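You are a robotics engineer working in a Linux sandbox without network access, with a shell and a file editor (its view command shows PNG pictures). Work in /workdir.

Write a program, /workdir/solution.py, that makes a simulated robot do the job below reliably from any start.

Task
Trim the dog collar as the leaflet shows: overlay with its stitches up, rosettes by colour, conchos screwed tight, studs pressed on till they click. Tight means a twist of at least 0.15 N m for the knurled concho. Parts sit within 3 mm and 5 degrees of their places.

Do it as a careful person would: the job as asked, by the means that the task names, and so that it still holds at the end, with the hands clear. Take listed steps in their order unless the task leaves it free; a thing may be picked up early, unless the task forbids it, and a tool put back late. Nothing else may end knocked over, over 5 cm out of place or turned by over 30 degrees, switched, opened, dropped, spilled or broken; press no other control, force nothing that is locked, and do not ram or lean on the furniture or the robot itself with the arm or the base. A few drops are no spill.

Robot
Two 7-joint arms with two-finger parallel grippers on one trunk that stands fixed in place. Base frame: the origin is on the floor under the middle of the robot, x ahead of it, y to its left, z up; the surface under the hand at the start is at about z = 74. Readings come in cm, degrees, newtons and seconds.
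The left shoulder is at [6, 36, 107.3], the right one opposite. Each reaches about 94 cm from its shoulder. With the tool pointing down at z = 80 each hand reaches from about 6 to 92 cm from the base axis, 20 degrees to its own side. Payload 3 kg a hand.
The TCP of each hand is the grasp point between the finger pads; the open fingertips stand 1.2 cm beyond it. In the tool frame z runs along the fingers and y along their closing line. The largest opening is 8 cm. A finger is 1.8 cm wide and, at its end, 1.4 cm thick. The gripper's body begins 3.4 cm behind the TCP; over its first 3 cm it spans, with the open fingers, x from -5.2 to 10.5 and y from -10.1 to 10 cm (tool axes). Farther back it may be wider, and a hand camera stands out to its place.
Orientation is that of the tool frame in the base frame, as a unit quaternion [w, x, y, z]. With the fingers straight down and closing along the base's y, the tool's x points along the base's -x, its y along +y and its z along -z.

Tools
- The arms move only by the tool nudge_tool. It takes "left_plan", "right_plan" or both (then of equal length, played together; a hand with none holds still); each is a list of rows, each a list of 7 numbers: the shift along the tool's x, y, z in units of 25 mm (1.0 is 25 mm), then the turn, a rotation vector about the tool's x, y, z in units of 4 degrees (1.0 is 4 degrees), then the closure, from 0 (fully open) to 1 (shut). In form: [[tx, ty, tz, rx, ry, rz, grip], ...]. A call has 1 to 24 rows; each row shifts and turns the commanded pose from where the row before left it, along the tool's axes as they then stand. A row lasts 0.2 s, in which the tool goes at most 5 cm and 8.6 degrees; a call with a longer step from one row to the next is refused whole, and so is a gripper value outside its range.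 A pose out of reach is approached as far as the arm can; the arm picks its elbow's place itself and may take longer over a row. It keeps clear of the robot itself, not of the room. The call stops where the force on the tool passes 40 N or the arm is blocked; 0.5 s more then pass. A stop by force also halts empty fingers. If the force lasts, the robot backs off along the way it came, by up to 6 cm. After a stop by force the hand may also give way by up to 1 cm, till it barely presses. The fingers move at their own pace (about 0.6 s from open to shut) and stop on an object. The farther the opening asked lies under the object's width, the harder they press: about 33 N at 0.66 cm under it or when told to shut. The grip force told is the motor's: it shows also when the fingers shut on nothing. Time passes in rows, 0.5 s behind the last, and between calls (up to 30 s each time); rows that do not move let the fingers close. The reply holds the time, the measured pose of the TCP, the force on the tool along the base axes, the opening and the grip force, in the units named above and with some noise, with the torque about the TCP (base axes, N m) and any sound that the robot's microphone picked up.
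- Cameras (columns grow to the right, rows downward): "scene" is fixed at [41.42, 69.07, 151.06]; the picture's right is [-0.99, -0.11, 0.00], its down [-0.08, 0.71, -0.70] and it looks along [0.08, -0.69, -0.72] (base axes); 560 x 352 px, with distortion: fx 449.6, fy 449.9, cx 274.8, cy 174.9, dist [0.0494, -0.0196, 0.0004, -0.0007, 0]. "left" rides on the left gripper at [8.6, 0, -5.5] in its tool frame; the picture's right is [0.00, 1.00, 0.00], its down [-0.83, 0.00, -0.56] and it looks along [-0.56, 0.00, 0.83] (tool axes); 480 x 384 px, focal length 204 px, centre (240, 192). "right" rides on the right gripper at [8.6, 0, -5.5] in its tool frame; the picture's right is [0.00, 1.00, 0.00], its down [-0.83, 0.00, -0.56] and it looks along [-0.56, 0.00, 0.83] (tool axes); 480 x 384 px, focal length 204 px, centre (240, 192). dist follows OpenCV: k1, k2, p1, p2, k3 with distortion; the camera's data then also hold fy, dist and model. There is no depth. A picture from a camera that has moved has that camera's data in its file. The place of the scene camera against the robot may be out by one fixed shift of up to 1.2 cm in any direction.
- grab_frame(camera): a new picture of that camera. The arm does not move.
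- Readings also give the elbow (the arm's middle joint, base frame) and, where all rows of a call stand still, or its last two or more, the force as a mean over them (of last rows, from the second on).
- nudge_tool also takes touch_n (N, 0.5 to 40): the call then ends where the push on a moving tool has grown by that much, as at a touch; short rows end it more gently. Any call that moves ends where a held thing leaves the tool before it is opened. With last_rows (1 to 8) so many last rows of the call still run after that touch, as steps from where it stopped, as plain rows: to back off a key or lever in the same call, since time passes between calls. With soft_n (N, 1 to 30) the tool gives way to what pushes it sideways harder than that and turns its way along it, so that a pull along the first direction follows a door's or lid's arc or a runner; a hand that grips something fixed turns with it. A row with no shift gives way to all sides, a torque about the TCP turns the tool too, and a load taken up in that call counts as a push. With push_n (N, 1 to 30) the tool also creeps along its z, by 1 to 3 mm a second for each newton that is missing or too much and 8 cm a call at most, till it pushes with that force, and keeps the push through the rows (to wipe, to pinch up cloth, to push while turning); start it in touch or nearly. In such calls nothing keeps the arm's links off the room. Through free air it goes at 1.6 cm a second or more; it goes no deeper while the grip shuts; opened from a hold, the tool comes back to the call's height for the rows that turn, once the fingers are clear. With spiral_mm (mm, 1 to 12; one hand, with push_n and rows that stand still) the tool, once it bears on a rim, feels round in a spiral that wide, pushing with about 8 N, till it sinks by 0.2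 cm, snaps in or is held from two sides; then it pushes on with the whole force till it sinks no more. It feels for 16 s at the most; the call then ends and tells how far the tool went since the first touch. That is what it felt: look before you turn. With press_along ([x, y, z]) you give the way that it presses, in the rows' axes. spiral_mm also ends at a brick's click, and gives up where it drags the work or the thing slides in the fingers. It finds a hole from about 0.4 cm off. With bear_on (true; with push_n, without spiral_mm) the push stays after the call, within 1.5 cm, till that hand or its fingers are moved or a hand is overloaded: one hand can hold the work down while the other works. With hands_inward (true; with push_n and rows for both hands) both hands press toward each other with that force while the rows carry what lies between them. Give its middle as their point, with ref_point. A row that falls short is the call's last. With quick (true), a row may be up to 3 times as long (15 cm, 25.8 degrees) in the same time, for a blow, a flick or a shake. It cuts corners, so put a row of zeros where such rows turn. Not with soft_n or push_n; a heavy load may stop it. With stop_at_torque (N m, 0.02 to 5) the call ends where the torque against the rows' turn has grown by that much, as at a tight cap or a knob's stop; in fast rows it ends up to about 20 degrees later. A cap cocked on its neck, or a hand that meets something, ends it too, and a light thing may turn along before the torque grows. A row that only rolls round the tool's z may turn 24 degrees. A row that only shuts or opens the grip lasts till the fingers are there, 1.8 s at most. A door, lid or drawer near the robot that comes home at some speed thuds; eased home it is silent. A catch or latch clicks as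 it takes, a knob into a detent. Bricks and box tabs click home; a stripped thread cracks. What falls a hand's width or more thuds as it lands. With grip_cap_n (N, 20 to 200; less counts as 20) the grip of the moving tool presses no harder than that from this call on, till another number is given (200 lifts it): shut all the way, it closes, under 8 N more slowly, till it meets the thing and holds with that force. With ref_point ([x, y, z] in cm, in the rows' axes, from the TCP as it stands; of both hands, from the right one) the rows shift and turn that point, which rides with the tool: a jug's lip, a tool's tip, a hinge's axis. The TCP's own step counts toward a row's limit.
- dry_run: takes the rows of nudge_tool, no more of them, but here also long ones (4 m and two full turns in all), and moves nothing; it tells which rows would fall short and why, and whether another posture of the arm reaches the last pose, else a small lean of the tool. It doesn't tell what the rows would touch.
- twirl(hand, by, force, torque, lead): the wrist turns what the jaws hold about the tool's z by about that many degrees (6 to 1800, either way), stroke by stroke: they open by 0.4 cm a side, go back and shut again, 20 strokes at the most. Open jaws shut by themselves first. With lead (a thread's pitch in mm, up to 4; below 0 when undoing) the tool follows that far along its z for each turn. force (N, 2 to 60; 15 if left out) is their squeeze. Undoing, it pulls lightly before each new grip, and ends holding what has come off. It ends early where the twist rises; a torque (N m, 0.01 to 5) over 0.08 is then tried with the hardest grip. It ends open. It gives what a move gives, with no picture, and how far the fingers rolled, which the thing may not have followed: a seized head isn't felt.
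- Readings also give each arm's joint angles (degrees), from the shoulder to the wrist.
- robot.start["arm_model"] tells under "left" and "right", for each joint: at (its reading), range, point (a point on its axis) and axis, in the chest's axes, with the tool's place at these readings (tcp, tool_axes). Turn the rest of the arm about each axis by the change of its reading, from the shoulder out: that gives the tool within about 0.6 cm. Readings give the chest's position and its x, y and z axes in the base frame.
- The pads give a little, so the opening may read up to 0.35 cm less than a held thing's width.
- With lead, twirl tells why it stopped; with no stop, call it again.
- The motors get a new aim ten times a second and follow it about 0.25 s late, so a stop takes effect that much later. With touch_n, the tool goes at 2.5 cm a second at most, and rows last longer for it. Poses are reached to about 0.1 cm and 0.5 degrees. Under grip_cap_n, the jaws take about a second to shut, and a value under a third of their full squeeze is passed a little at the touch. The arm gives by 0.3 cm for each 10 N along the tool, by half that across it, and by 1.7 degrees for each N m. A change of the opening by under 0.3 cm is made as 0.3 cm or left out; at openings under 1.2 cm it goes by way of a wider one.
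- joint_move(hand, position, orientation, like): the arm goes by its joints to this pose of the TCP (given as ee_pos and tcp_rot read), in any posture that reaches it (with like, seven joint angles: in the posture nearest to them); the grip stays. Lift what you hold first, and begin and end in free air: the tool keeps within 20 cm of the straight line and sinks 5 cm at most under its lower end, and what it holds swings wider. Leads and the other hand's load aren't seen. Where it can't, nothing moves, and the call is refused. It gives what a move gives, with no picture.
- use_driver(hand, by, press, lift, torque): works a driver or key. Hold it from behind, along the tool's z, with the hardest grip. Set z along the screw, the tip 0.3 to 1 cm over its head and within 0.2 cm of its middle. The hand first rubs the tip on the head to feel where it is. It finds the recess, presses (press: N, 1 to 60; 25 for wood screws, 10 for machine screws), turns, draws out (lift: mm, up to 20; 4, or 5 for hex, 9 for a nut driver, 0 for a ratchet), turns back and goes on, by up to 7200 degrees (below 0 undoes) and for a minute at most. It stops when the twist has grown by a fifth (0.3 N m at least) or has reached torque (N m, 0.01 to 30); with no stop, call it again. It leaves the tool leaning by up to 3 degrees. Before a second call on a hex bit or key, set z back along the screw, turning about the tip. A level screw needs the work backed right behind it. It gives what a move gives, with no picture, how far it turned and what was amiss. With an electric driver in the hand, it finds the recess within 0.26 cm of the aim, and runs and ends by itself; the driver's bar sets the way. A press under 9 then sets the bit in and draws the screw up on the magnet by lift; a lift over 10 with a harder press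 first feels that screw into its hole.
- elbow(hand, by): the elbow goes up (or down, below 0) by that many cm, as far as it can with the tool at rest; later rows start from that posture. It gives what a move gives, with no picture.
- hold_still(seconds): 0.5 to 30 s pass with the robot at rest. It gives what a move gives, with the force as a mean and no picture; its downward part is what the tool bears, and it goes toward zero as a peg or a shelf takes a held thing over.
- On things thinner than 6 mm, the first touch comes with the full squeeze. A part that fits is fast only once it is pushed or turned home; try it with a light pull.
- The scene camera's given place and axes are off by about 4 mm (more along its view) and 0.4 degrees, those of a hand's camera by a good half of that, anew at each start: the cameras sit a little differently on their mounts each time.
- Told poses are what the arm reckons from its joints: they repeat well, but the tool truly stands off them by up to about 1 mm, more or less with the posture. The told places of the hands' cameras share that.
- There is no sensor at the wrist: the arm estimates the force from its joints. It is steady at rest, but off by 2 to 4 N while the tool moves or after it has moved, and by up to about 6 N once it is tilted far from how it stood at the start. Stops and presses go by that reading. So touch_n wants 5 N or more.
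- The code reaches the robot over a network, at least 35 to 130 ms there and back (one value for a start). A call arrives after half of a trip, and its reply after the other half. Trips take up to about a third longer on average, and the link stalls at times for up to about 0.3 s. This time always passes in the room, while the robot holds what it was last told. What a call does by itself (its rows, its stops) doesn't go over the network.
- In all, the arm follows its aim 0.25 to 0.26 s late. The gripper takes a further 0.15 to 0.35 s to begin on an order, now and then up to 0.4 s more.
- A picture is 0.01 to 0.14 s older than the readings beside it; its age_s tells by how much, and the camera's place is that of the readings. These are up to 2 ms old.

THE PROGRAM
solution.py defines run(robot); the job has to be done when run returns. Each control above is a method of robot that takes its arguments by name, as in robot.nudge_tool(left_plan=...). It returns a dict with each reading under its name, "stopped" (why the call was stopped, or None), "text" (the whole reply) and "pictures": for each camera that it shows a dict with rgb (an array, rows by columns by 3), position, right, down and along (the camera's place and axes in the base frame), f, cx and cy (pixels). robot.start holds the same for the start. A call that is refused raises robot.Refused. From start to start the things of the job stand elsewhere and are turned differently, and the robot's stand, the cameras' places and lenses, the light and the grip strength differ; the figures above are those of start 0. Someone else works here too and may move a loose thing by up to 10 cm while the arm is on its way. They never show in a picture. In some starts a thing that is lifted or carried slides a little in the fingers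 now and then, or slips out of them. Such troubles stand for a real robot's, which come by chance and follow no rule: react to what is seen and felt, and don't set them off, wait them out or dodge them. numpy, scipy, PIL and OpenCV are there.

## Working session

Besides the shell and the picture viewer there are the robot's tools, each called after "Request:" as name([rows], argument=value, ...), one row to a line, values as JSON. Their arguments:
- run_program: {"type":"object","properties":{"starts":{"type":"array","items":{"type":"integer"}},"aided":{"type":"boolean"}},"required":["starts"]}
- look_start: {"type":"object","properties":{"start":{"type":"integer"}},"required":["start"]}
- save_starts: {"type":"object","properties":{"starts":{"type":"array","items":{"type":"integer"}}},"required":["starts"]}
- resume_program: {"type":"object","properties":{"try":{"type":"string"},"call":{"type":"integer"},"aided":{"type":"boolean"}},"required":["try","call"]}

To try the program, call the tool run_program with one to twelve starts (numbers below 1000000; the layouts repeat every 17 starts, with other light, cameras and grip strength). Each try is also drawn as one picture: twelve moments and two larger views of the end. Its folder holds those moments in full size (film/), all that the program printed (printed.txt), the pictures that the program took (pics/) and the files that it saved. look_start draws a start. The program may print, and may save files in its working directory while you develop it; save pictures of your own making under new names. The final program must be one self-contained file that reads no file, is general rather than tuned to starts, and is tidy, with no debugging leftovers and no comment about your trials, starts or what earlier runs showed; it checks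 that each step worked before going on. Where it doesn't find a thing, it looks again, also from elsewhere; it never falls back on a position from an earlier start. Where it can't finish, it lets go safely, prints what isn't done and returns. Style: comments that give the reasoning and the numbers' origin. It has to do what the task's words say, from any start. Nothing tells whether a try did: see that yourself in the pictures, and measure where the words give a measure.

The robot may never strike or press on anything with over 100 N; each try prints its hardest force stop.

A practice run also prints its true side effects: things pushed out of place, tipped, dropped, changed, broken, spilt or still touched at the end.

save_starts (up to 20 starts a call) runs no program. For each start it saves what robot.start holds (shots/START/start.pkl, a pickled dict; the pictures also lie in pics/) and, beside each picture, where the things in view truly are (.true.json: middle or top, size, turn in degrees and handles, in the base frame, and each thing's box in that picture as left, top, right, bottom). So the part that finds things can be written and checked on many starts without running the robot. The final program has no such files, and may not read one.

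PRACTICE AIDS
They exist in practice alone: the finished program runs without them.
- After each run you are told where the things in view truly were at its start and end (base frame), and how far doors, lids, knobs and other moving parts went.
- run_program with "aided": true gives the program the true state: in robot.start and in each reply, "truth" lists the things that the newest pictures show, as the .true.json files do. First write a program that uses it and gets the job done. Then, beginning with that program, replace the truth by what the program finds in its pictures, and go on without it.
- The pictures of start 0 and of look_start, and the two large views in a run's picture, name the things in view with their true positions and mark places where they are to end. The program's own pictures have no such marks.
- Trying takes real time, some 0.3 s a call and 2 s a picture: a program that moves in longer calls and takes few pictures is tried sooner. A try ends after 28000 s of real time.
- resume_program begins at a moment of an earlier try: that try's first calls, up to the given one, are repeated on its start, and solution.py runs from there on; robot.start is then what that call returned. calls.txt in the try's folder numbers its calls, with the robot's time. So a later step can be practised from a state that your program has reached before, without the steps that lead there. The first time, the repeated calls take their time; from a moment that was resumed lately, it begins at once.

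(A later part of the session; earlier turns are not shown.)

```bash
cd /workdir && ls && cat build.sh && cat src/10_head.py src/20_view.py src/30_shape.py
```

```text
base0.py
build.sh
cal.pkl
dat.py
dev_log.py
dev_tail.py
devv.py
exp1.py
mont.py
pics
rows.pkl
runs
shots
solution.py
src
start0
t_b.py
t_cal.py
t_f.py
t_k.py
t_k2.py
t_l.py
t_o.py
t_p.py
t_s.py
view
vis.py
#!/bin/bash
cd /workdir; cat src/[1-7]*.py dev_log.py dev_tail.py $1 > solution.py; python3 -c "import solution"
"""Trim the dog collar: overlay, rosettes, conchos, studs, in the leaflet's order.

The holes leave under a millimetre of play on the posts, while the hand cameras are told up to
4 mm wrong. So each hand first calibrates its camera on the collar's stitches, and from then on
measures every part, and the post it goes on, from close by just before it acts.

Lengths are in cm, angles in degrees, forces in N. Poses are 4 x 4 matrices in the base frame.
The collar's own frame lies on its top face at the middle post, with y towards the buckle.
"""
from collections import namedtuple
from itertools import product

import cv2
import numpy as np
from scipy.optimize import least_squares
from scipy.spatial.transform import Rotation

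# ---------------------------------------------------------------- the kit, measured from pictures
TABLE_Z = 74.0                  # from the task; each hand refines it by touching the board
BOARD_THICK = 1.4
BOARD_X, BOARD_Y = (-18.5, 15.5), (-36.0, 36.0)      # its edges in the collar's frame
COLLAR_THICK = 0.45
RAIL_X, RAIL_Y = (2.05, 3.05), (-24.6, 18.9)         # the two wooden rails of the jig
POST_PITCH = 3.2                # posts -5 to 5; the even ones are tall and threaded
TALL_POSTS, SHORT_POSTS = (4, 2, 0, -2, -4), (-5, -3, -1, 1, 3, 5)
TALL_POST, SHORT_POST = 1.35, 0.85                   # heights over the collar
OVERLAY_SIZE = (2.6, 35.0, 0.3)

# Two dashed seams at x = +-offset, from y = first to last; a dash has its middle at y = phase.
Seams = namedtuple("Seams", "offset first last pitch phase")
COLLAR_SEAMS = Seams(1.627, -25.0, 19.5, 0.502, -0.175)
OVERLAY_SEAMS = Seams(1.03, -17.0, 17.0, 0.503, 0.0)

UP = np.array([0.0, 0.0, 1.0])


# ---------------------------------------------------------------- poses
def turn(rotvec):
    return Rotation.from_rotvec(np.radians(rotvec)).as_matrix()


def pose(place, axes=np.eye(3)):
    result = np.eye(4)
    result[:3, :3], result[:3, 3] = axes, place
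    return result


def moved(frame, change):
    """The frame shifted by change[:3] and turned by change[3:], both in its own axes."""
    return frame @ pose(change[:3], turn(change[3:]))


def apply(frame, points):
    return np.asarray(points, float) @ frame[:3, :3].T + frame[:3, 3]


def unit(vector):
    return vector / (np.linalg.norm(vector, axis=-1, keepdims=True) + 1e-9)


def heading(direction):
    return np.degrees(np.arctan2(direction[1], direction[0]))


def angle_between(a, b):
    return np.degrees(np.arccos(np.clip(unit(a) @ unit(b), -1, 1)))


def grid(*steps):
    """All combinations of the given values, one to a row."""
    return np.stack(np.meshgrid(*steps, indexing="ij"), -1).reshape(-1, len(steps)).astype(float)


def span(reach, step):
    count = round(reach / step)
    return np.arange(-count, count + 1) * step


# ---------------------------------------------------------------- pictures
class View:
    """A hand camera's picture, with the tool's pose and the correction of the camera's place."""

    def __init__(self, picture, tool, opening, correction):
        self.rgb = picture["rgb"].astype(np.float32)
        self.focal = picture["f"]
        self.middle = np.array([picture["cx"], picture["cy"]]) - 0.5      # told from the pixels' corner
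        axes = np.column_stack([picture[name] for name in ("right", "down", "along")])
        self.told = pose(picture["position"], axes)
        self.tool = tool
        self.correct(correction)
        self.clear = self._clear_of_hand(opening)
        self._fields = {}

    def correct(self, correction):
        self.camera = moved(self.told, correction)
        self.eye = self.camera[:3, 3]

    def depth(self, points):
        return np.maximum((np.asarray(points) - self.eye) @ self.camera[:3, 2], 0.1)

    def project(self, points):
        across = (np.asarray(points) - self.eye) @ self.camera[:3, :2]
        return self.middle + self.focal * across / self.depth(points)[..., None]

    def on_level(self, pixel, z):
        """Where the ray through a pixel meets the level z."""
        ray = self.camera[:3, :3] @ np.append((pixel - self.middle) / self.focal, 1)
        return self.eye + ray * (z - self.eye[2]) / ray[2]

    @staticmethod
    def read(image, pixels):
        """Values between the pixels; zero outside the picture."""
        flat = np.reshape(pixels, (-1, 2)).astype(np.float32)
        width = 1024                                  # cv2.remap takes only maps of a limited side
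        padded = np.pad(flat, ((0, -len(flat) % width), (0, 0))).reshape(-1, width, 2)
        values = cv2.remap(image, padded, None, cv2.INTER_LINEAR).reshape(-1, *image.shape[2:])
        return values[:len(flat)].reshape(*np.shape(pixels)[:-1], *image.shape[2:])

    def sample(self, image, points):
        return self.read(image, self.project(points))

    def shows(self, points):
        return self.sample(self.clear, points) > 0.99

    def _clear_of_hand(self, opening):
        """1 where the picture shows the room, 0 on the fingers and the gripper's body."""
        clear = np.ones(self.rgb.shape[:2], np.float32)
        clear[364:] = 0
        # Sections through a finger: tool z, half width, inner and outer face beyond the opening.
        sections = [(1.25, 0.95, 0, 1.5), (-1.0, 1.0, 0, 1.7), (-3.4, 1.3, 0.5, 3.2)]
        for side, (a, b) in product((-1, 1), zip(sections, sections[1:])):
            corners = [(x, side * (opening / 2 + y), z) for z, half, *faces in (a, b)
                       for x in (-half, half) for y in faces]
            hull = cv2.convexHull(self.project(apply(self.tool, corners)).round().astype(np.int32))
            cv2.fillConvexPoly(clear, hull, 0)
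        return cv2.erode(clear, np.ones((3, 3)))

    def edge_field(self, blur):
        """Each pixel's edge direction as (cos, sin) of twice its angle, so that it has no sign.

        Dividing by the contrast nearby makes faint and glaring edges count alike. Shiny parts
        need that: they are brighter than their ground in one place and darker in the next.
        """
        if not self._fields:
            image = cv2.GaussianBlur(np.log(self.rgb + 25), (0, 0), 0.8)
            dy, dx = np.gradient(image, axis=(0, 1))
            field = np.dstack([(dx * dx - dy * dy).sum(-1), 2 * (dx * dy).sum(-1)])
            energy = (dx * dx + dy * dy).sum(-1)
            grain = 4 * np.median(energy)
            self._fields[0] = field * (self.clear / (cv2.GaussianBlur(energy, (0, 0), 2.5) + grain))[..., None]
        if blur not in self._fields:
            self._fields[blur] = cv2.GaussianBlur(self._fields[0], (0, 0), blur)
        return self._fields[blur]


def warmth(rgb):
    """Red against blue: high for wood, brass and the overlay, near zero for board and collar."""
    return (rgb[..., 0] - rgb[..., 2]) / (rgb.sum(-1) + 60)


# ---------------------------------------------------------------- round parts
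class Shape:
    """A turned part as a mesh whose edges are matched to the edges in pictures.

    The profile runs as (radius, height, sharp) from the middle of the underside to the middle of
    the top. A mesh edge shows where it is sharp and faces the camera, or is part of the outline.
    """

    def __init__(self, profile, fluted=(), sides=24):
        self.radius = max(r for r, _, _ in profile)
        self.height = max(h for _, h, _ in profile)
        wall = [h for r, h, _ in profile if r == self.radius]
        self.waist = np.mean(wall) - self.height / 2          # the middle of the wall, where it is gripped
        self.corners = np.array([(r, h - self.height / 2) for r, h, _ in profile])
        angles = np.arange(sides) * 2 * np.pi / sides
        half = np.pi / sides

        def ring(r, h, offset=0.0):
            return np.column_stack([r * np.cos(angles + offset), r * np.sin(angles + offset), np.full(sides, h)])

        steps = np.diff([p[:2] for p in profile], axis=0)
        normals = unit(np.column_stack([steps[:, 1], -steps[:, 0]]))
        edges = []            # rows of: middle, extent, the two faces' normals, weight if no outline
        for i, (r, h, sharp) in enumerate(profile[1:-1]):
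            edges.append((ring(r, h), ring(2 * half * r, 0, np.pi / 2), ring(*normals[i]), ring(*normals[i + 1]), sharp))
        for i, (step, normal) in enumerate(zip(steps, normals)):
            count = int(np.ceil(np.hypot(*step) / 0.3)) if step[1] else 0
            for k in range(count):
                r, h = profile[i][:2] + step * (k + 0.5) / count
                edges.append((ring(r, h), ring(*step / count), ring(*normal, -half), ring(*normal, half),
                              FLUTE_WEIGHT * (i in fluted)))
        self.middles, self.extents, self.faces_a, self.faces_b = (np.vstack([e[k] for e in edges]) for k in range(4))
        self.middles[:, 2] -= self.height / 2
        self.weights = np.repeat([e[4] for e in edges], sides)

    def underside(self, axis):
        """How far the lowest point lies below the centre."""
        return (self.corners @ (np.hypot(axis[0], axis[1]), -axis[2])).max()

    def match(self, view, centre, axis, shifts, blur):
        """For each shift of the part, the length of its edges that the picture bears out."""
        first = unit(np.cross(axis, UP if abs(axis[2]) < 0.9 else (1, 0, 0)))
        axes = np.array([first, np.cross(axis, first), axis])
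        to_eye = axes @ (view.eye - centre) - self.middles
        front_a, front_b = (self.faces_a * to_eye).sum(1) > 0, (self.faces_b * to_eye).sum(1) > 0
        weights = np.where(front_a != front_b, 1.0, self.weights * front_a)
        shown = weights > 0
        points = centre + self.middles[shown] @ axes
        pixels = view.project(points)
        extents = view.project(points + 0.01 * self.extents[shown] @ axes) - pixels
        normal = np.arctan2(extents[:, 0], -extents[:, 1])
        lengths = 100 * np.hypot(*extents.T) * weights[shown] * view.depth(centre) / view.focal
        # Small shifts only move and scale the part's picture.
        scales = view.depth(centre) / view.depth(centre + shifts)
        shifted = view.project(centre + shifts)[:, None] + scales[:, None, None] * (pixels - view.project(centre))
        field = view.read(view.edge_field(blur), shifted)
        found = field[..., 0] @ (lengths * np.cos(2 * normal)) + field[..., 1] @ (lengths * np.sin(2 * normal))
        return found, lengths.sum()


FLUTE_WEIGHT = 0.25             # only some flutes catch the light
CONCHO = Shape([(0, 0, 0), (0.27, 0, 1), (1.16, 0, 1), (1.16, 0.9, 1), (0.32, 1.3, 1), (0, 1.3, 0)], fluted=(2, 3))
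STUD = Shape([(0, 0, 0), (0.24, 0, 1), (0.655, 0, 1), (0.655, 0.72, 1), (0.35, 1.04, 0), (0.12, 1.2, 0), (0, 1.2, 0)])
ROSETTE = Shape([(0, 0, 0), (0.28, 0, 1), (1.74, 0, 1), (1.74, 0.4, 0.6), (0.28, 0.4, 1), (0, 0.4, 0)])

Found = namedtuple("Found", "centre axis score")


def directions(tilts, step):
    return [turn(h * UP) @ turn((0, tilt, 0)) @ UP for tilt in tilts
            for h in (np.arange(0, 360, step) if tilt % 180 else [0])]


def best_shift(shape, views, centre, axis, shifts, blur):
    """The best of the shifts. Each cm of edge that the part should show costs a little."""
    matches = [shape.match(view, centre, axis, shifts, blur) for view in views]
    scores = sum(found - 0.3 * length for found, length in matches) / len(views)
    return Found(centre + shifts[scores.argmax()], axis, scores.max())


def refine(shape, views, part, turning=True):
    """Narrow a rough match down to about 0.2 mm and 2 degrees."""
    for step, blur, lean in ((0.08, 1.5, 10), (0.05, 1.0, 6), (0.03, 0.7, 4), (0.015, 0.7, 2)):
        shifts = grid(*[span(2 * step, step)] * 3)
        part = best_shift(shape, views, part.centre, part.axis, shifts, blur)
        for _ in range(3 * turning):
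            side = unit(np.cross(part.axis, (0.3, 0.5, 0.4)))
            leaned = [turn(lean * turn(h * part.axis) @ side) @ part.axis for h in range(0, 360, 60)]
            other = max((best_shift(shape, views, part.centre, a, shifts, blur) for a in leaned), key=lambda f: f.score)
            if other.score <= part.score:
                break
            part = other
    return part


def locate(shape, views, guess, ground, reach=1.5):
    """The part near the guess, however it lies. The first view looks down on it."""
    def gap(centres, axis):
        return centres[..., 2] - shape.underside(axis) - ground(centres)

    flat = grid(span(reach, 0.12), span(reach, 0.12), [0])
    rough = []
    for axis in directions((0, 25, 50, 70, 90, 115, 150, 180), 24):
        centre = best_shift(shape, views[:1], guess, axis, flat, 2.0).centre
        ray = (centre - views[0].eye) / (centre - views[0].eye)[2]
        shifts = (span(2.4, 0.12)[:, None, None] * ray + grid(span(0.12, 0.12), span(0.12, 0.12), [0])).reshape(-1, 3)
        rough.append(best_shift(shape, views, centre, axis, shifts[gap(centre + shifts, axis) > -0.2], 2.0))
    # Nearly every part lies flat, and a slight tilt can always fit some noise: it must do clearly better.
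    level = [refine(shape, views, f, turning=False) for f in (rough[0], rough[-1])]
    tilted = [refine(shape, views, f) for f in sorted(rough, key=lambda f: -f.score)[:5]]
    options = [(f.score, f) for f in level] + [(0.85 * f.score, f) for f in tilted]
    return max(options, key=lambda o: o[0] - 100 * (gap(o[1].centre, o[1].axis) < -0.3))[1]


def likeness(shape, view, part):
    """The share of the part's edges that one view bears out."""
    found, length = shape.match(view, part.centre, part.axis, np.zeros((1, 3)), 0.7)
    return found[0] / length
```

```bash
cd /workdir && cat src/40_collar.py src/42_overlay.py
```

```text
# ---------------------------------------------------------------- the collar and the overlay
def find_jig(view):
    """The collar's rough frame, from the two pale rails that flank it; None if they don't show."""
    cell, top = 0.25, TABLE_Z + BOARD_THICK + COLLAR_THICK
    xs, ys = np.arange(25, 95, cell), np.arange(-50, 50, cell)
    points = grid(xs, ys, [top]).reshape(len(xs), len(ys), 3)
    plan = np.clip(view.sample(warmth(view.rgb) * view.clear, points), -0.1, 0.2)
    offsets = grid(span(20, cell), span(32, cell), [0]).reshape(161, -1, 3)
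    best = (0.05, None)                               # the rails give 0.12 and more
    for yaw in span(25, 1):
        local = offsets @ turn(yaw * UP)
        x, y = abs(local[..., 0]), local[..., 1]
        rails = (x > RAIL_X[0]) & (x < RAIL_X[1]) & (y > RAIL_Y[0]) & (y < RAIL_Y[1])
        around = (x < RAIL_X[1] + 1.5) & (y > RAIL_Y[0] - 3) & (y < RAIL_Y[1] + 3) & ~rails
        score = cv2.filter2D(plan, -1, rails / rails.sum() - around / around.sum(), borderType=cv2.BORDER_CONSTANT)
        if score.max() > best[0]:
            best = (score.max(), pose(points.reshape(-1, 3)[score.argmax()], turn(yaw * UP)))
    return best[1]


def post_marks(view, collar):
    """Tall posts near the camera: their middles in the collar's frame, and their pixels."""
    middles, pixels = [], []
    shifts = grid(span(0.9, 0.05), span(1.4, 0.05), [0])
    warm = cv2.GaussianBlur(warmth(view.rgb), (0, 0), 1.0)
    for post in TALL_POSTS:
        line = grid([0], [post * POST_PITCH], np.linspace(0, TALL_POST, 7))
        points = apply(collar, line + shifts[:, None])
        if view.depth(points[len(points) // 2, 3]) > 18 or view.shows(points).mean() < 0.9:
            continue
        brass = view.sample(warm, points).mean(1)
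        # Rails are warm too, but unlike a post they stay so along the collar.
        along = 0.7 * collar[:3, 1]
        brass -= np.maximum(view.sample(warm, points + along).mean(1), view.sample(warm, points - along).mean(1))
        if brass.max() > 0.04:
            middles.append(line[3])
            pixels.append(view.project(points[brass > 0.6 * brass.max(), 3].mean(0)))
    return np.reshape(middles, (-1, 3)), np.reshape(pixels, (-1, 2))


def stitch_marks(view, strap, seams, reach=0.3):
    """Points on a strap's seams in its own frame, and the pixels where the picture has them.

    Only a seam varies with the stitches' pitch. So across the strap it lies where that wave is
    strongest, and the wave's phase tells its place along the strap, to within one stitch.
    """
    middles = grid([-seams.offset, seams.offset], np.arange(seams.first + 0.7, seams.last - 0.7, 0.8), [0])
    scale = view.project(apply(strap, middles + (0, seams.pitch, 0))) - view.project(apply(strap, middles))
    middles = middles[(np.hypot(*scale.T) > 5) & view.shows(apply(strap, middles))]
    across, along = span(reach, 0.025), span(1.5 * seams.pitch, seams.pitch / 12)
    points = apply(strap, middles[:, None] + grid(across, along, [0])).reshape(-1, len(across), len(along), 3)
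    window = np.hanning(len(along)) / np.hanning(len(along)).sum()
    patch = view.sample(view.rgb[..., 1:].mean(-1), points)
    patch -= (patch @ window)[..., None]
    wave = patch @ (window * np.exp(-2j * np.pi * along / seams.pitch))
    power = abs(wave) ** 2
    weight = np.maximum(power - 0.4 * power.max(1, keepdims=True), 0) + 1e-9
    weight /= weight.sum(1, keepdims=True)
    purity = 2 * (weight * power).sum(1) / ((weight * (patch ** 2 @ window)).sum(1) + 4)
    phase = (weight * wave).sum(1) * np.exp(-2j * np.pi * (middles[:, 1] - seams.phase) / seams.pitch)
    offsets = np.column_stack([weight @ across, -np.angle(phase) / (2 * np.pi) * seams.pitch, np.zeros(len(middles))])
    good = (purity > 0.65) & (weight[:, [0, -1]].sum(1) < 0.02) & view.shows(points).all((1, 2))
    return middles[good], view.project(apply(strap, middles + offsets))[good]


def fit(misses, leeway, noise):
    """Parameters that make the misses (in pixels) small, each held near zero by its leeway.

    Returns them with the share of marks that fit. Marks that are far off count less and less.
    """
    leeway = np.array(leeway, float)

    def residuals(scaled, weights):
        return np.append(weights[:, None] * misses(scaled * leeway) / noise, scaled)

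    scaled, weights = np.zeros(len(leeway)), np.ones(len(misses(0 * leeway)))
    for softness in (8, 4, 2, 2, 2):
        scaled = least_squares(residuals, scaled, args=(weights,), method="lm").x
        distances = np.linalg.norm(misses(scaled * leeway), axis=1) / noise
        weights = 1 / np.sqrt(1 + (distances / softness) ** 2)
    return scaled * leeway, np.mean(distances < 3) if len(distances) else 0.0


def calibrate(views, collar):
    """The camera's correction and the collar's frame that make all views agree; None if none do.

    The collar's height is taken as known. The posts come first, since the stitches repeat every
    5 mm and so can only refine a place that is right to 2 mm.
    """
    correction = np.zeros(6)
    for by_posts in (True, True, False, False):
        marks = [post_marks(v, collar) if by_posts else stitch_marks(v, collar, COLLAR_SEAMS) for v in views]

        def misses(change):
            frame = moved(collar, change[:6])
            rows = []
            for view, (points, pixels), stray in zip(views, marks, change[12:].reshape(-1, 3)):
                view.correct(change[6:12])
                rows.append(view.project(apply(frame, points) + stray) - pixels)
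            return np.vstack(rows)

        # Leeway of the collar, of the camera, and of each view for the arm's own small errors.
        leeway = [1, 1, 0.001, 0.2, 0.2, 2] + [0.3] * 6 + [0.02] * 3 * len(views)
        change, share = fit(misses, leeway, 1.0 if by_posts else 0.4)
        count = len(misses(change))
        collar, correction = moved(collar, change[:6]), change[6:12]
    return (correction, collar) if share > 0.7 and count > 8 * len(views) else None


def finger_middle(view):
    """Where the shut fingers meet, along the tool's y: their black pads lie evenly about it."""
    ys = span(1.5, 0.01)
    points = apply(view.tool, grid([0.6], ys, np.linspace(0, 0.9, 10))).reshape(len(ys), -1, 3)
    slope = np.gradient(np.log(view.sample(view.rgb, points).mean((1, 2)) + 10))
    widths = np.arange(70, 100)                       # each pad shows about 0.85 cm wide
    middles = np.arange(-30, 31) + len(ys) // 2
    even = [np.maximum(-slope[i - widths], 0) @ np.maximum(slope[i + widths], 0) for i in middles]
    return ys[middles[np.argmax(even)]]


def track_collar(view, collar):
    """The collar's frame as this view has it: it can shift by a mm in its jig. None if it doesn't fit."""
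    for _ in range(2):
        points, pixels = stitch_marks(view, collar, COLLAR_SEAMS)
        change, share = fit(lambda c: view.project(apply(moved(collar, c), points)) - pixels,
                            [0.2, 0.2, 0.05, 0.1, 0.1, 0.4], 0.4)
        collar = moved(collar, change)
    return collar if len(points) >= 5 and share > 0.6 else None


def logs_of(rgb, white):
    """Red and blue against green, and lightness, as logs and against the grey board."""
    logs = np.log((rgb + 8) / (white + 8))
    return np.stack([logs[..., 0] - logs[..., 1], logs[..., 2] - logs[..., 1], logs.mean(-1)], -1)


def is_orange(logs):
    """The overlay gives about 0.55 and -0.55; wood and brass are less red, red leather is bluer."""
    return (logs[..., 0] > 0.38) & (logs[..., 1] < -0.25)


def find_overlay(view, bench):
    """The overlay's rough frame, on its top face; None unless its whole length shows."""
    cell = 0.1
    xs, ys = np.arange(BOARD_X[0] - 4, BOARD_X[1] + 1.5, cell), np.arange(*BOARD_Y, cell)
    points = apply(bench.collar, grid(xs, ys, [0.6])).reshape(len(xs), len(ys), 3)
    orange = is_orange(logs_of(view.sample(view.rgb, points), bench.white(view))) & view.shows(points)
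    orange = cv2.morphologyEx(orange.astype(np.uint8), cv2.MORPH_CLOSE, np.ones((5, 5)))
    count, labels = cv2.connectedComponents(cv2.morphologyEx(orange, cv2.MORPH_OPEN, np.ones((11, 11))))
    if count < 2:
        return None
    strap = points[labels == 1 + np.bincount(labels.ravel())[1:].argmax()]
    middle = strap.mean(0)
    along = np.linalg.eigh(np.cov(strap.T))[1][:, -1]
    along *= np.sign(along @ bench.collar[:3, 1])
    ends = np.percentile((strap - middle) @ along, (0.3, 99.7))
    if abs(ends[1] - ends[0] - OVERLAY_SIZE[1]) > 2.5:
        return None
    return pose(middle + ends.mean() * along, turn((heading(along) - 90) * UP))


def hole_marks(view, strap, reach):
    """The overlay's holes in its own frame, and the pixels where the picture has them."""
    holes, pixels = [], []
    shifts = grid(span(reach, 0.04), span(reach, 0.04), [0])
    circle = np.array(directions([90], 45))
    red = np.log(view.rgb[..., 0] + 25)
    for hole in grid([0], np.arange(-5, 6) * POST_PITCH, [0]):
        places = hole + shifts
        if view.depth(apply(strap, hole)) > 20 or view.shows(apply(strap, places)).mean() < 0.6:
            continue
        inside, around = (view.sample(red, apply(strap, places[:, None] + r * circle)) for r in (0.13, 0.45))
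        # Capped, so that the hole's wall counts as much as the darker ground seen through it.
        darker = np.minimum(np.percentile(around, 25, axis=1)[:, None] - inside, 0.35).mean(1)
        darker *= view.shows(apply(strap, places))
        near = np.linalg.norm(places - places[darker.argmax()], axis=1) < 0.3
        weight = np.maximum(darker - 0.5 * darker.max(), 0) * near
        if darker.max() > 0.12:
            holes.append(hole)
            pixels.append(view.project(apply(strap, weight @ places / weight.sum())))
    return np.reshape(holes, (-1, 3)), np.reshape(pixels, (-1, 2))


def track_overlay(view, strap):
    """The overlay's frame from its holes, if the given one is right to about a cm; else None."""
    for reach in (1.2, 0.5, 0.3):
        holes, pixels = hole_marks(view, strap, reach)
        change, share = fit(lambda c: view.project(apply(moved(strap, c), holes)) - pixels, [1, 1, 0.5, 2, 0.1, 4], 0.6)
        strap = moved(strap, change)
    return strap if share * len(holes) >= 4 else None
```

```bash
cd /workdir && cat src/45_survey.py src/47_leaflet.py src/50_arm.py src/60_grasp.py
```

```text
# ---------------------------------------------------------------- finding the loose parts
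# Each kind's colour is a range of log(red / green), log(blue / green) and log lightness, all
# against the grey board: what the parts showed under different cameras, widened.
Kind = namedtuple("Kind", "shape low high")
KINDS = {
    "teal rosette": Kind(ROSETTE, (-2.0, -0.12, -1.2), (-0.5, 0.25, 0.4)),
    "red rosette": Kind(ROSETTE, (0.55, -0.25, -1.3), (1.6, 0.2, 0.2)),
    "cream rosette": Kind(ROSETTE, (-0.03, -0.24, 0.1), (0.17, -0.04, 1.2)),
    "concho": Kind(CONCHO, (-0.13, -0.15, -0.7), (0.14, 0.1, 1.2)),
    "stud": Kind(STUD, (0.0, -1.2, -1.3), (0.45, -0.17, 0.25)),
}
Loose = namedtuple("Loose", "kind centre likeness")


class Bench:
    """The board and the table under it, placed by the collar's frame."""

    def __init__(self, collar):
        self.collar = collar
        self.top = collar[2, 3] - COLLAR_THICK

    def at(self, x, y, height=0.0):
        """The point so far from the middle post and so high over the board."""
        return np.append(apply(self.collar, (x, y, 0))[:2], self.top + height)

    def local(self, points):
        return (np.asarray(points) - self.collar[:3, 3]) @ self.collar[:3, :3]

    def within(self, points, xs, ys, margin=0.0):
        x, y, _ = np.moveaxis(self.local(points), -1, 0)
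        return (x > xs[0] - margin) & (x < xs[1] + margin) & (y > ys[0] - margin) & (y < ys[1] + margin)

    def ground(self, points, margin=-0.3):
        return self.top - BOARD_THICK * ~self.within(points, BOARD_X, BOARD_Y, margin)

    def white(self, view):
        """The grey board's colour in this view: it tells the camera's colour cast and exposure."""
        points = apply(self.collar, grid(np.r_[-17:-4, 4:11], np.arange(-34, 35), [-COLLAR_THICK]))
        points = points[view.shows(points)]
        return np.median(view.sample(view.rgb, points), axis=0) if len(points) > 10 else np.median(view.rgb, (0, 1))


def blobs(view, bench, radius):
    """Places where edges run all ways within the radius; the straight edges of the board don't."""
    cell = 0.1
    xs, ys = np.arange(BOARD_X[0] - 6, BOARD_X[1] + 4, cell), np.arange(BOARD_Y[0] - 5, BOARD_Y[1] + 5, cell)
    points = apply(bench.collar, grid(xs, ys, [0.3])).reshape(len(xs), len(ys), 3)
    plan = cv2.GaussianBlur(view.sample(np.log(view.rgb + 25), points), (0, 0), 1.0)
    rays = unit(points - view.eye)
    usable = cv2.erode((view.shows(points) & (rays[..., 2] < -0.55)).astype(np.float32), np.ones((7, 7)))
    dx, dy = np.gradient(plan, axis=(0, 1))
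    soften = usable / np.sqrt((dx * dx + dy * dy).sum(-1) + 0.03 ** 2)
    xx, xy, yy = (cv2.GaussianBlur(p.sum(-1) * soften, (0, 0), 0.7 * radius / cell) for p in (dx * dx, dx * dy, dy * dy))
    weaker = xx + yy - np.hypot(xx - yy, 2 * xy)
    peaks = (weaker == cv2.dilate(weaker, np.ones((15, 15)))) & (weaker * usable > 0.03)     # parts give 0.05 and more
    return points[peaks]


def kind_of(view, shape, centre, white):
    ring = centre + 0.6 * shape.radius * np.array(directions([90], 15))
    colour = np.median(logs_of(view.sample(view.rgb, ring), white), axis=0)
    return next((name for name, kind in KINDS.items()
                 if kind.shape is shape and np.all((colour > kind.low) & (colour < kind.high))), None)


def spot(view, bench):
    """The parts that a view from above shows, to within about half a cm."""
    white, seen = bench.white(view), []
    near, nearer = grid(span(1.6, 0.16), span(1.6, 0.16), [0]), grid(span(0.12, 0.04), span(0.12, 0.04), [0])
    for shape in (ROSETTE, CONCHO, STUD):
        for blob in blobs(view, bench, shape.radius):
            blob = view.on_level(view.project(blob), bench.ground(blob) + 0.7)
            axes = directions([0, 30] if shape is ROSETTE else [0, 50, 90, 180], 45)
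            part = max((best_shift(shape, [view], blob, axis, near, 1.0) for axis in axes), key=lambda f: f.score)
            part = best_shift(shape, [view], part.centre, part.axis, nearer, 0.7)
            seen.append(Loose(kind_of(view, shape, part.centre, white), part.centre, likeness(shape, view, part)))
    return [s for s in seen if s.kind]


def read_leaflet(view, bench):
    """The rosettes' colours from the buckle on, or None.

    The leaflet draws the collar as it lies on the board: five even-spaced discs on an orange
    strap. Any two coloured discs suggest such a row; the row that the picture bears out wins.
    """
    logs = logs_of(cv2.GaussianBlur(view.rgb, (0, 0), 0.6), bench.white(view))
    red, blue, light = np.moveaxis(logs, -1, 0)
    masks = {"teal rosette": (red < -0.35) & (blue > -0.1),
             "red rosette": (red > 0.4) & (blue > -0.2),
             "cream rosette": (abs(red) < 0.2) & (abs(blue) < 0.3) & (light > 0)}
    masks = {name: mask * view.clear for name, mask in masks.items()}
    orange = cv2.GaussianBlur(((red > 0.2) & (blue < -0.25)) * view.clear, (0, 0), 1.0)
    discs = []
    for name in ("teal rosette", "red rosette"):
        joined = cv2.morphologyEx(masks[name].astype(np.uint8), cv2.MORPH_CLOSE, np.ones((5, 5)))
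        _, _, stats, middles = cv2.connectedComponentsWithStats(joined)
        discs += [m for m, area in zip(middles[1:], stats[1:, cv2.CC_STAT_AREA])
                  if 25 < area < 900 and not bench.within(view.on_level(m, bench.top), BOARD_X, BOARD_Y)]
    circle = np.array(directions([90], 30))[:, :2]
    buckle_way = np.subtract(*view.project([bench.at(0, 1), bench.at(0, 0)]))
    best = (0.55, None)
    for a, b, first, steps in product(discs, discs, range(4), range(1, 5)):
        step = (b - a) / steps
        if first + steps > 4 or not 12 < np.hypot(*step) < 70 or unit(step) @ unit(buckle_way) > -0.8:
            continue
        places = a + (np.arange(5) - first)[:, None] * step
        shares = np.array([view.read(m, places[:, None] + 0.22 * np.hypot(*step) * circle).mean(1) for m in masks.values()])
        between = view.read(orange, np.vstack([places[0] - step / 2, places + step / 2]))
        score = min(shares.max(0).mean(), shares.max(0).min() + 0.3, between.mean() + 0.1)
        if score > best[0]:
            best = (score, [list(masks)[i] for i in shares.argmax(0)])
    return best[1]


# ---------------------------------------------------------------- the arms
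class Trouble(Exception):
    """Something went amiss that a new look and a new attempt may put right."""


class Stuck(Exception):
    """The job can't go on."""


FINGERTIP = 1.2                 # beyond the TCP
CAMERA_OUT = 8.6                # the hand camera's place along the tool's x
REACH = 79.5                    # from the shoulder, seen from above, with the fingers down at the board
TRAVEL = 5.6                    # TCP over the board: the fingertips clear mounted conchos by 1.7 cm


def aim(place, yaw, pitch=0.0):
    """A tool pose with the fingers down. At yaw 0 the camera is on the robot's side; pitch lifts it."""
    return pose(place, turn(yaw * UP) @ np.diag([-1.0, 1.0, -1.0]) @ turn((0, pitch, 0)))


def raised(tool, by):
    return pose(tool[:3, 3] + by * UP, tool[:3, :3])


class Arm:
    def __init__(self, robot, name):
        self.robot, self.name = robot, name
        self.side = 1 if name == "left" else -1
        self.shoulder = np.array([6.0, 36.0 * self.side])
        self.reply = robot.start
        self.closure = 0.0
        self.held_width = None
        self.correction = np.zeros(6)       # of the camera's place
        self.middle = 0.0                   # of the fingers, from the told TCP along the tool's y
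        self.bench = None                   # as this arm reckons it; the two differ by a mm or two

    def reading(self, name):
        return self.reply[f"{self.name}_{name}"]

    @property
    def tool(self):
        w, x, y, z = self.reading("tcp_rot")
        return pose(self.reading("ee_pos"), Rotation.from_quat([x, y, z, w]).as_matrix()) @ pose((0, self.middle, 0))

    def yaw_of(self, tool):
        """The tool's yaw, counted within the wrist's range: that is wide on the arm's own side."""
        return self.side * ((self.side * (heading(tool[:3, 1]) - 90) + 250) % 360 - 250)

    def stretch(self, point):
        return np.linalg.norm(point[:2] - self.shoulder)

    def rows_to(self, target, step):
        """Rows from the measured pose, so that each call also takes out the last one's error."""
        start, end = (frame @ pose((0, -self.middle, 0)) for frame in (self.tool, target))
        shift = end[:3, 3] - start[:3, 3]
        rotvec = Rotation.from_matrix(start[:3, :3].T @ end[:3, :3]).as_rotvec(degrees=True)
        count = int(max(np.linalg.norm(shift) / step, np.linalg.norm(rotvec) / 8)) + 1
        return [[*map(float, shift @ start[:3, :3] @ turn(rotvec * k / count) / count / 2.5),
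                 *map(float, rotvec / count / 4), self.closure] for k in range(count)]

    def play(self, rows, **options):
        """Run the rows; True if a touch or force stopped them."""
        for first in range(0, len(rows), 24):
            self.reply = self.robot.nudge_tool(**{f"{self.name}_plan": rows[first:first + 24]}, **options)
            self.check_hold()
            if self.reply["stopped"]:
                return True
        return False

    def check_hold(self):
        if self.held_width and self.reading("grip_width") < self.held_width - 0.5:
            self.held_width = None
            raise Trouble("the part slipped out of the fingers")

    def still(self, count=1):
        return [[0, 0, 0, 0, 0, 0, self.closure]] * count

    def move(self, target, step=4.5):
        if self.play(self.rows_to(target, step)):
            raise Trouble(f"the {self.name} arm was stopped: {self.reply['stopped']}")

    def feel(self, target, force=7, step=0.1):
        """Move slowly till a touch; the force reading is off by up to 4 N, so 7 N is the least to trust."""
        return self.play(self.rows_to(target, step), touch_n=force)

    def can_reach(self, target):
        rows = self.rows_to(target, 10)
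        return len(rows) <= 24 and f"{self.name} hand would fall short" not in self.robot.dry_run(**{f"{self.name}_plan": rows})

    def travel(self, target):
        """Up, across and down, so that the hand passes over everything on the board."""
        start = self.tool
        height = (self.bench.top if self.bench else TABLE_Z + BOARD_THICK) + TRAVEL
        if max(angle_between(frame[:3, 2], -UP) for frame in (start, target)) > 10:
            height += 2.5                             # a leaning hand's body hangs lower than its fingers
        if start[2, 3] < height - 0.5:
            self.move(raised(start, height - start[2, 3]))
        over = raised(target, max(height - target[2, 3], 0))
        yaws = self.yaw_of(start), self.yaw_of(target)
        if abs(yaws[1] - yaws[0]) > 140:              # the short way round may be past the wrist's stop
            self.move(aim((self.tool[:3, 3] + over[:3, 3]) / 2, np.mean(yaws)))
        self.move(over)
        if over[2, 3] > target[2, 3] + 0.1:
            self.move(target)

    def close_in(self, target, height):
        """Come down to this height over the target.

        Friction swallows moves under a mm, so sideways errors are taken out along with the steps down.
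        """
        for extra in (1.0, 0.5, 0.0):
            self.move(raised(target, height + extra), step=2)

    def open(self, width):
        self.held_width = None
        self.closure = 1 - width / 8
        self.play(self.still())

    def shut(self):
        self.closure = 1.0
        self.play(self.still(2))
        return self.reading("grip_width")

    def look(self):
        # A picture is up to 0.14 s older than its pose, so the arm has to be quite at rest.
        self.play(self.still())
        picture = self.robot.grab_frame(camera=self.name)["pictures"][self.name]
        return View(picture, self.tool, self.reading("grip_width"), self.correction)

    def look_from(self, place, yaw):
        """A view from this place of the TCP, or from the nearest one within reach."""
        place = np.array(place, float)
        place[:2] = self.shoulder + (place[:2] - self.shoulder) * min(1, REACH / self.stretch(place))
        self.travel(aim(place, yaw))
        return self.look()

    def park(self):
        """Aside and well over the table, out of the other arm's way."""
        self.travel(raised(self.tool, 4))
        self.travel(aim((38, 52 * self.side, 100), 0))


# ---------------------------------------------------------------- planning a grip
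Obstacle = namedtuple("Obstacle", "place radius top")
Grip = namedtuple("Grip", "tool opening")
LEAN_UP, LEAN_DOWN = 52, 28     # pitch at which the gripper's body, or its camera, nearly meets the board
LEVEL = 12                      # a part that tilts less lies flat


def hand_points(opening):
    """The hand's lower outline in the tool frame: fingers, body and camera."""
    across = opening / 2 + np.linspace(0, 1.4, 4)
    return np.vstack([grid(span(0.9, 0.45), np.r_[across, -across], [FINGERTIP, 0.4, -0.5]),
                      grid([-5.1], span(10, 1), [-4.3]), grid(span(2.5, 1.25), span(10, 1), [-3.4]),
                      grid([7, 8.8, 10.5], span(2.4, 1.2), [-4.3])])


def headroom(points, bench, obstacles, margin):
    """The least height of the points over what lies under them, with everything widened by the margin."""
    heights = bench.ground(points, margin)
    heights[bench.within(points, (-RAIL_X[1], RAIL_X[1]), (-30, 29.5), margin)] = bench.top + 0.7
    for obstacle in obstacles:
        near = np.linalg.norm(points[:, :2] - obstacle.place[:2], axis=1) < obstacle.radius + margin
        heights[near] = np.maximum(heights[near], obstacle.top)
    return (points[:, 2] - heights).min()


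def signed_tilt(axis, yaw):
    """The part's tilt towards the camera's side of a hand at this yaw."""
    return np.degrees(np.arctan2(axis @ aim((0, 0, 0), yaw)[:3, 0], axis[2]))


def turn_to_rest(tilt, most):
    """How far to turn a part so that it comes to rest as near upright as it can.

    From 42 degrees the parts drop onto their base (they would topple at 52), and within 14 degrees
    of lying on their side they stay there (a concho falls back on its face at 17).
    """
    for rest, slack in ((0, 42), (90, 14)):
        if tilt - most <= rest + slack:
            return min(tilt - rest, most)
    return 0.0


def grips(arm, shape, part, obstacles):
    """Grips on the part's wall that keep the hand clear of everything, the best first."""
    usual = heading(arm.bench.collar[:3, 0]) - 90 * arm.side          # the fingers close across the collar
    tilt = angle_between(part.axis, UP)
    if LEVEL < tilt < 180 - LEVEL:
        yaws = heading(part.axis) + 180 * np.arange(-2, 3)            # the fingers must close across its axis
    else:
        yaws = usual + span(150, 15)
    options = []
    for yaw in (y for y in yaws if -190 < y * arm.side < 65):
        for pitch in [0] if tilt <= LEVEL else np.arange(-LEAN_DOWN, LEAN_UP + 1, 4):
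            lean = 180 if tilt >= 180 - LEVEL else signed_tilt(part.axis, yaw)
            most = LEAN_UP - pitch if lean > 0 else LEAN_DOWN + pitch
            done = turn_to_rest(abs(lean), most)
            cost = abs(lean) - done + 0.3 * max(done - most + 25, 0) + 0.2 * abs(pitch) + 0.05 * abs(yaw - usual)
            options.append((cost, yaw, pitch))
    opening = 2 * shape.radius + 1.0
    outline, waist = hand_points(opening), part.centre + shape.waist * part.axis
    ranked = []
    for cost, yaw, pitch in options:
        # Tight spots call for smaller margins, a grip nearer the fingertips or one off their middle.
        fits = ((toll + 40 * abs(aside), aim(waist, yaw, pitch) @ pose((aside, 0, -depth)), margin, gap)
                for toll, margin, gap in ((0, 0.6, 0.13), (6, 0.3, 0.13), (20, 0.12, 0.06))
                for aside in (0, 0.25, -0.25, 0.45, -0.45) for depth in (0.85, 0.92, 1.0, 1.07))
        clear = [(cost + toll, tool) for toll, tool, margin, gap in fits
                 if headroom(apply(tool, outline), arm.bench, obstacles, margin) > gap]
        if clear:
            ranked.append(min(clear, key=lambda c: c[0]))
    return [Grip(tool, opening) for _, tool in sorted(ranked, key=lambda c: c[0])]
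```

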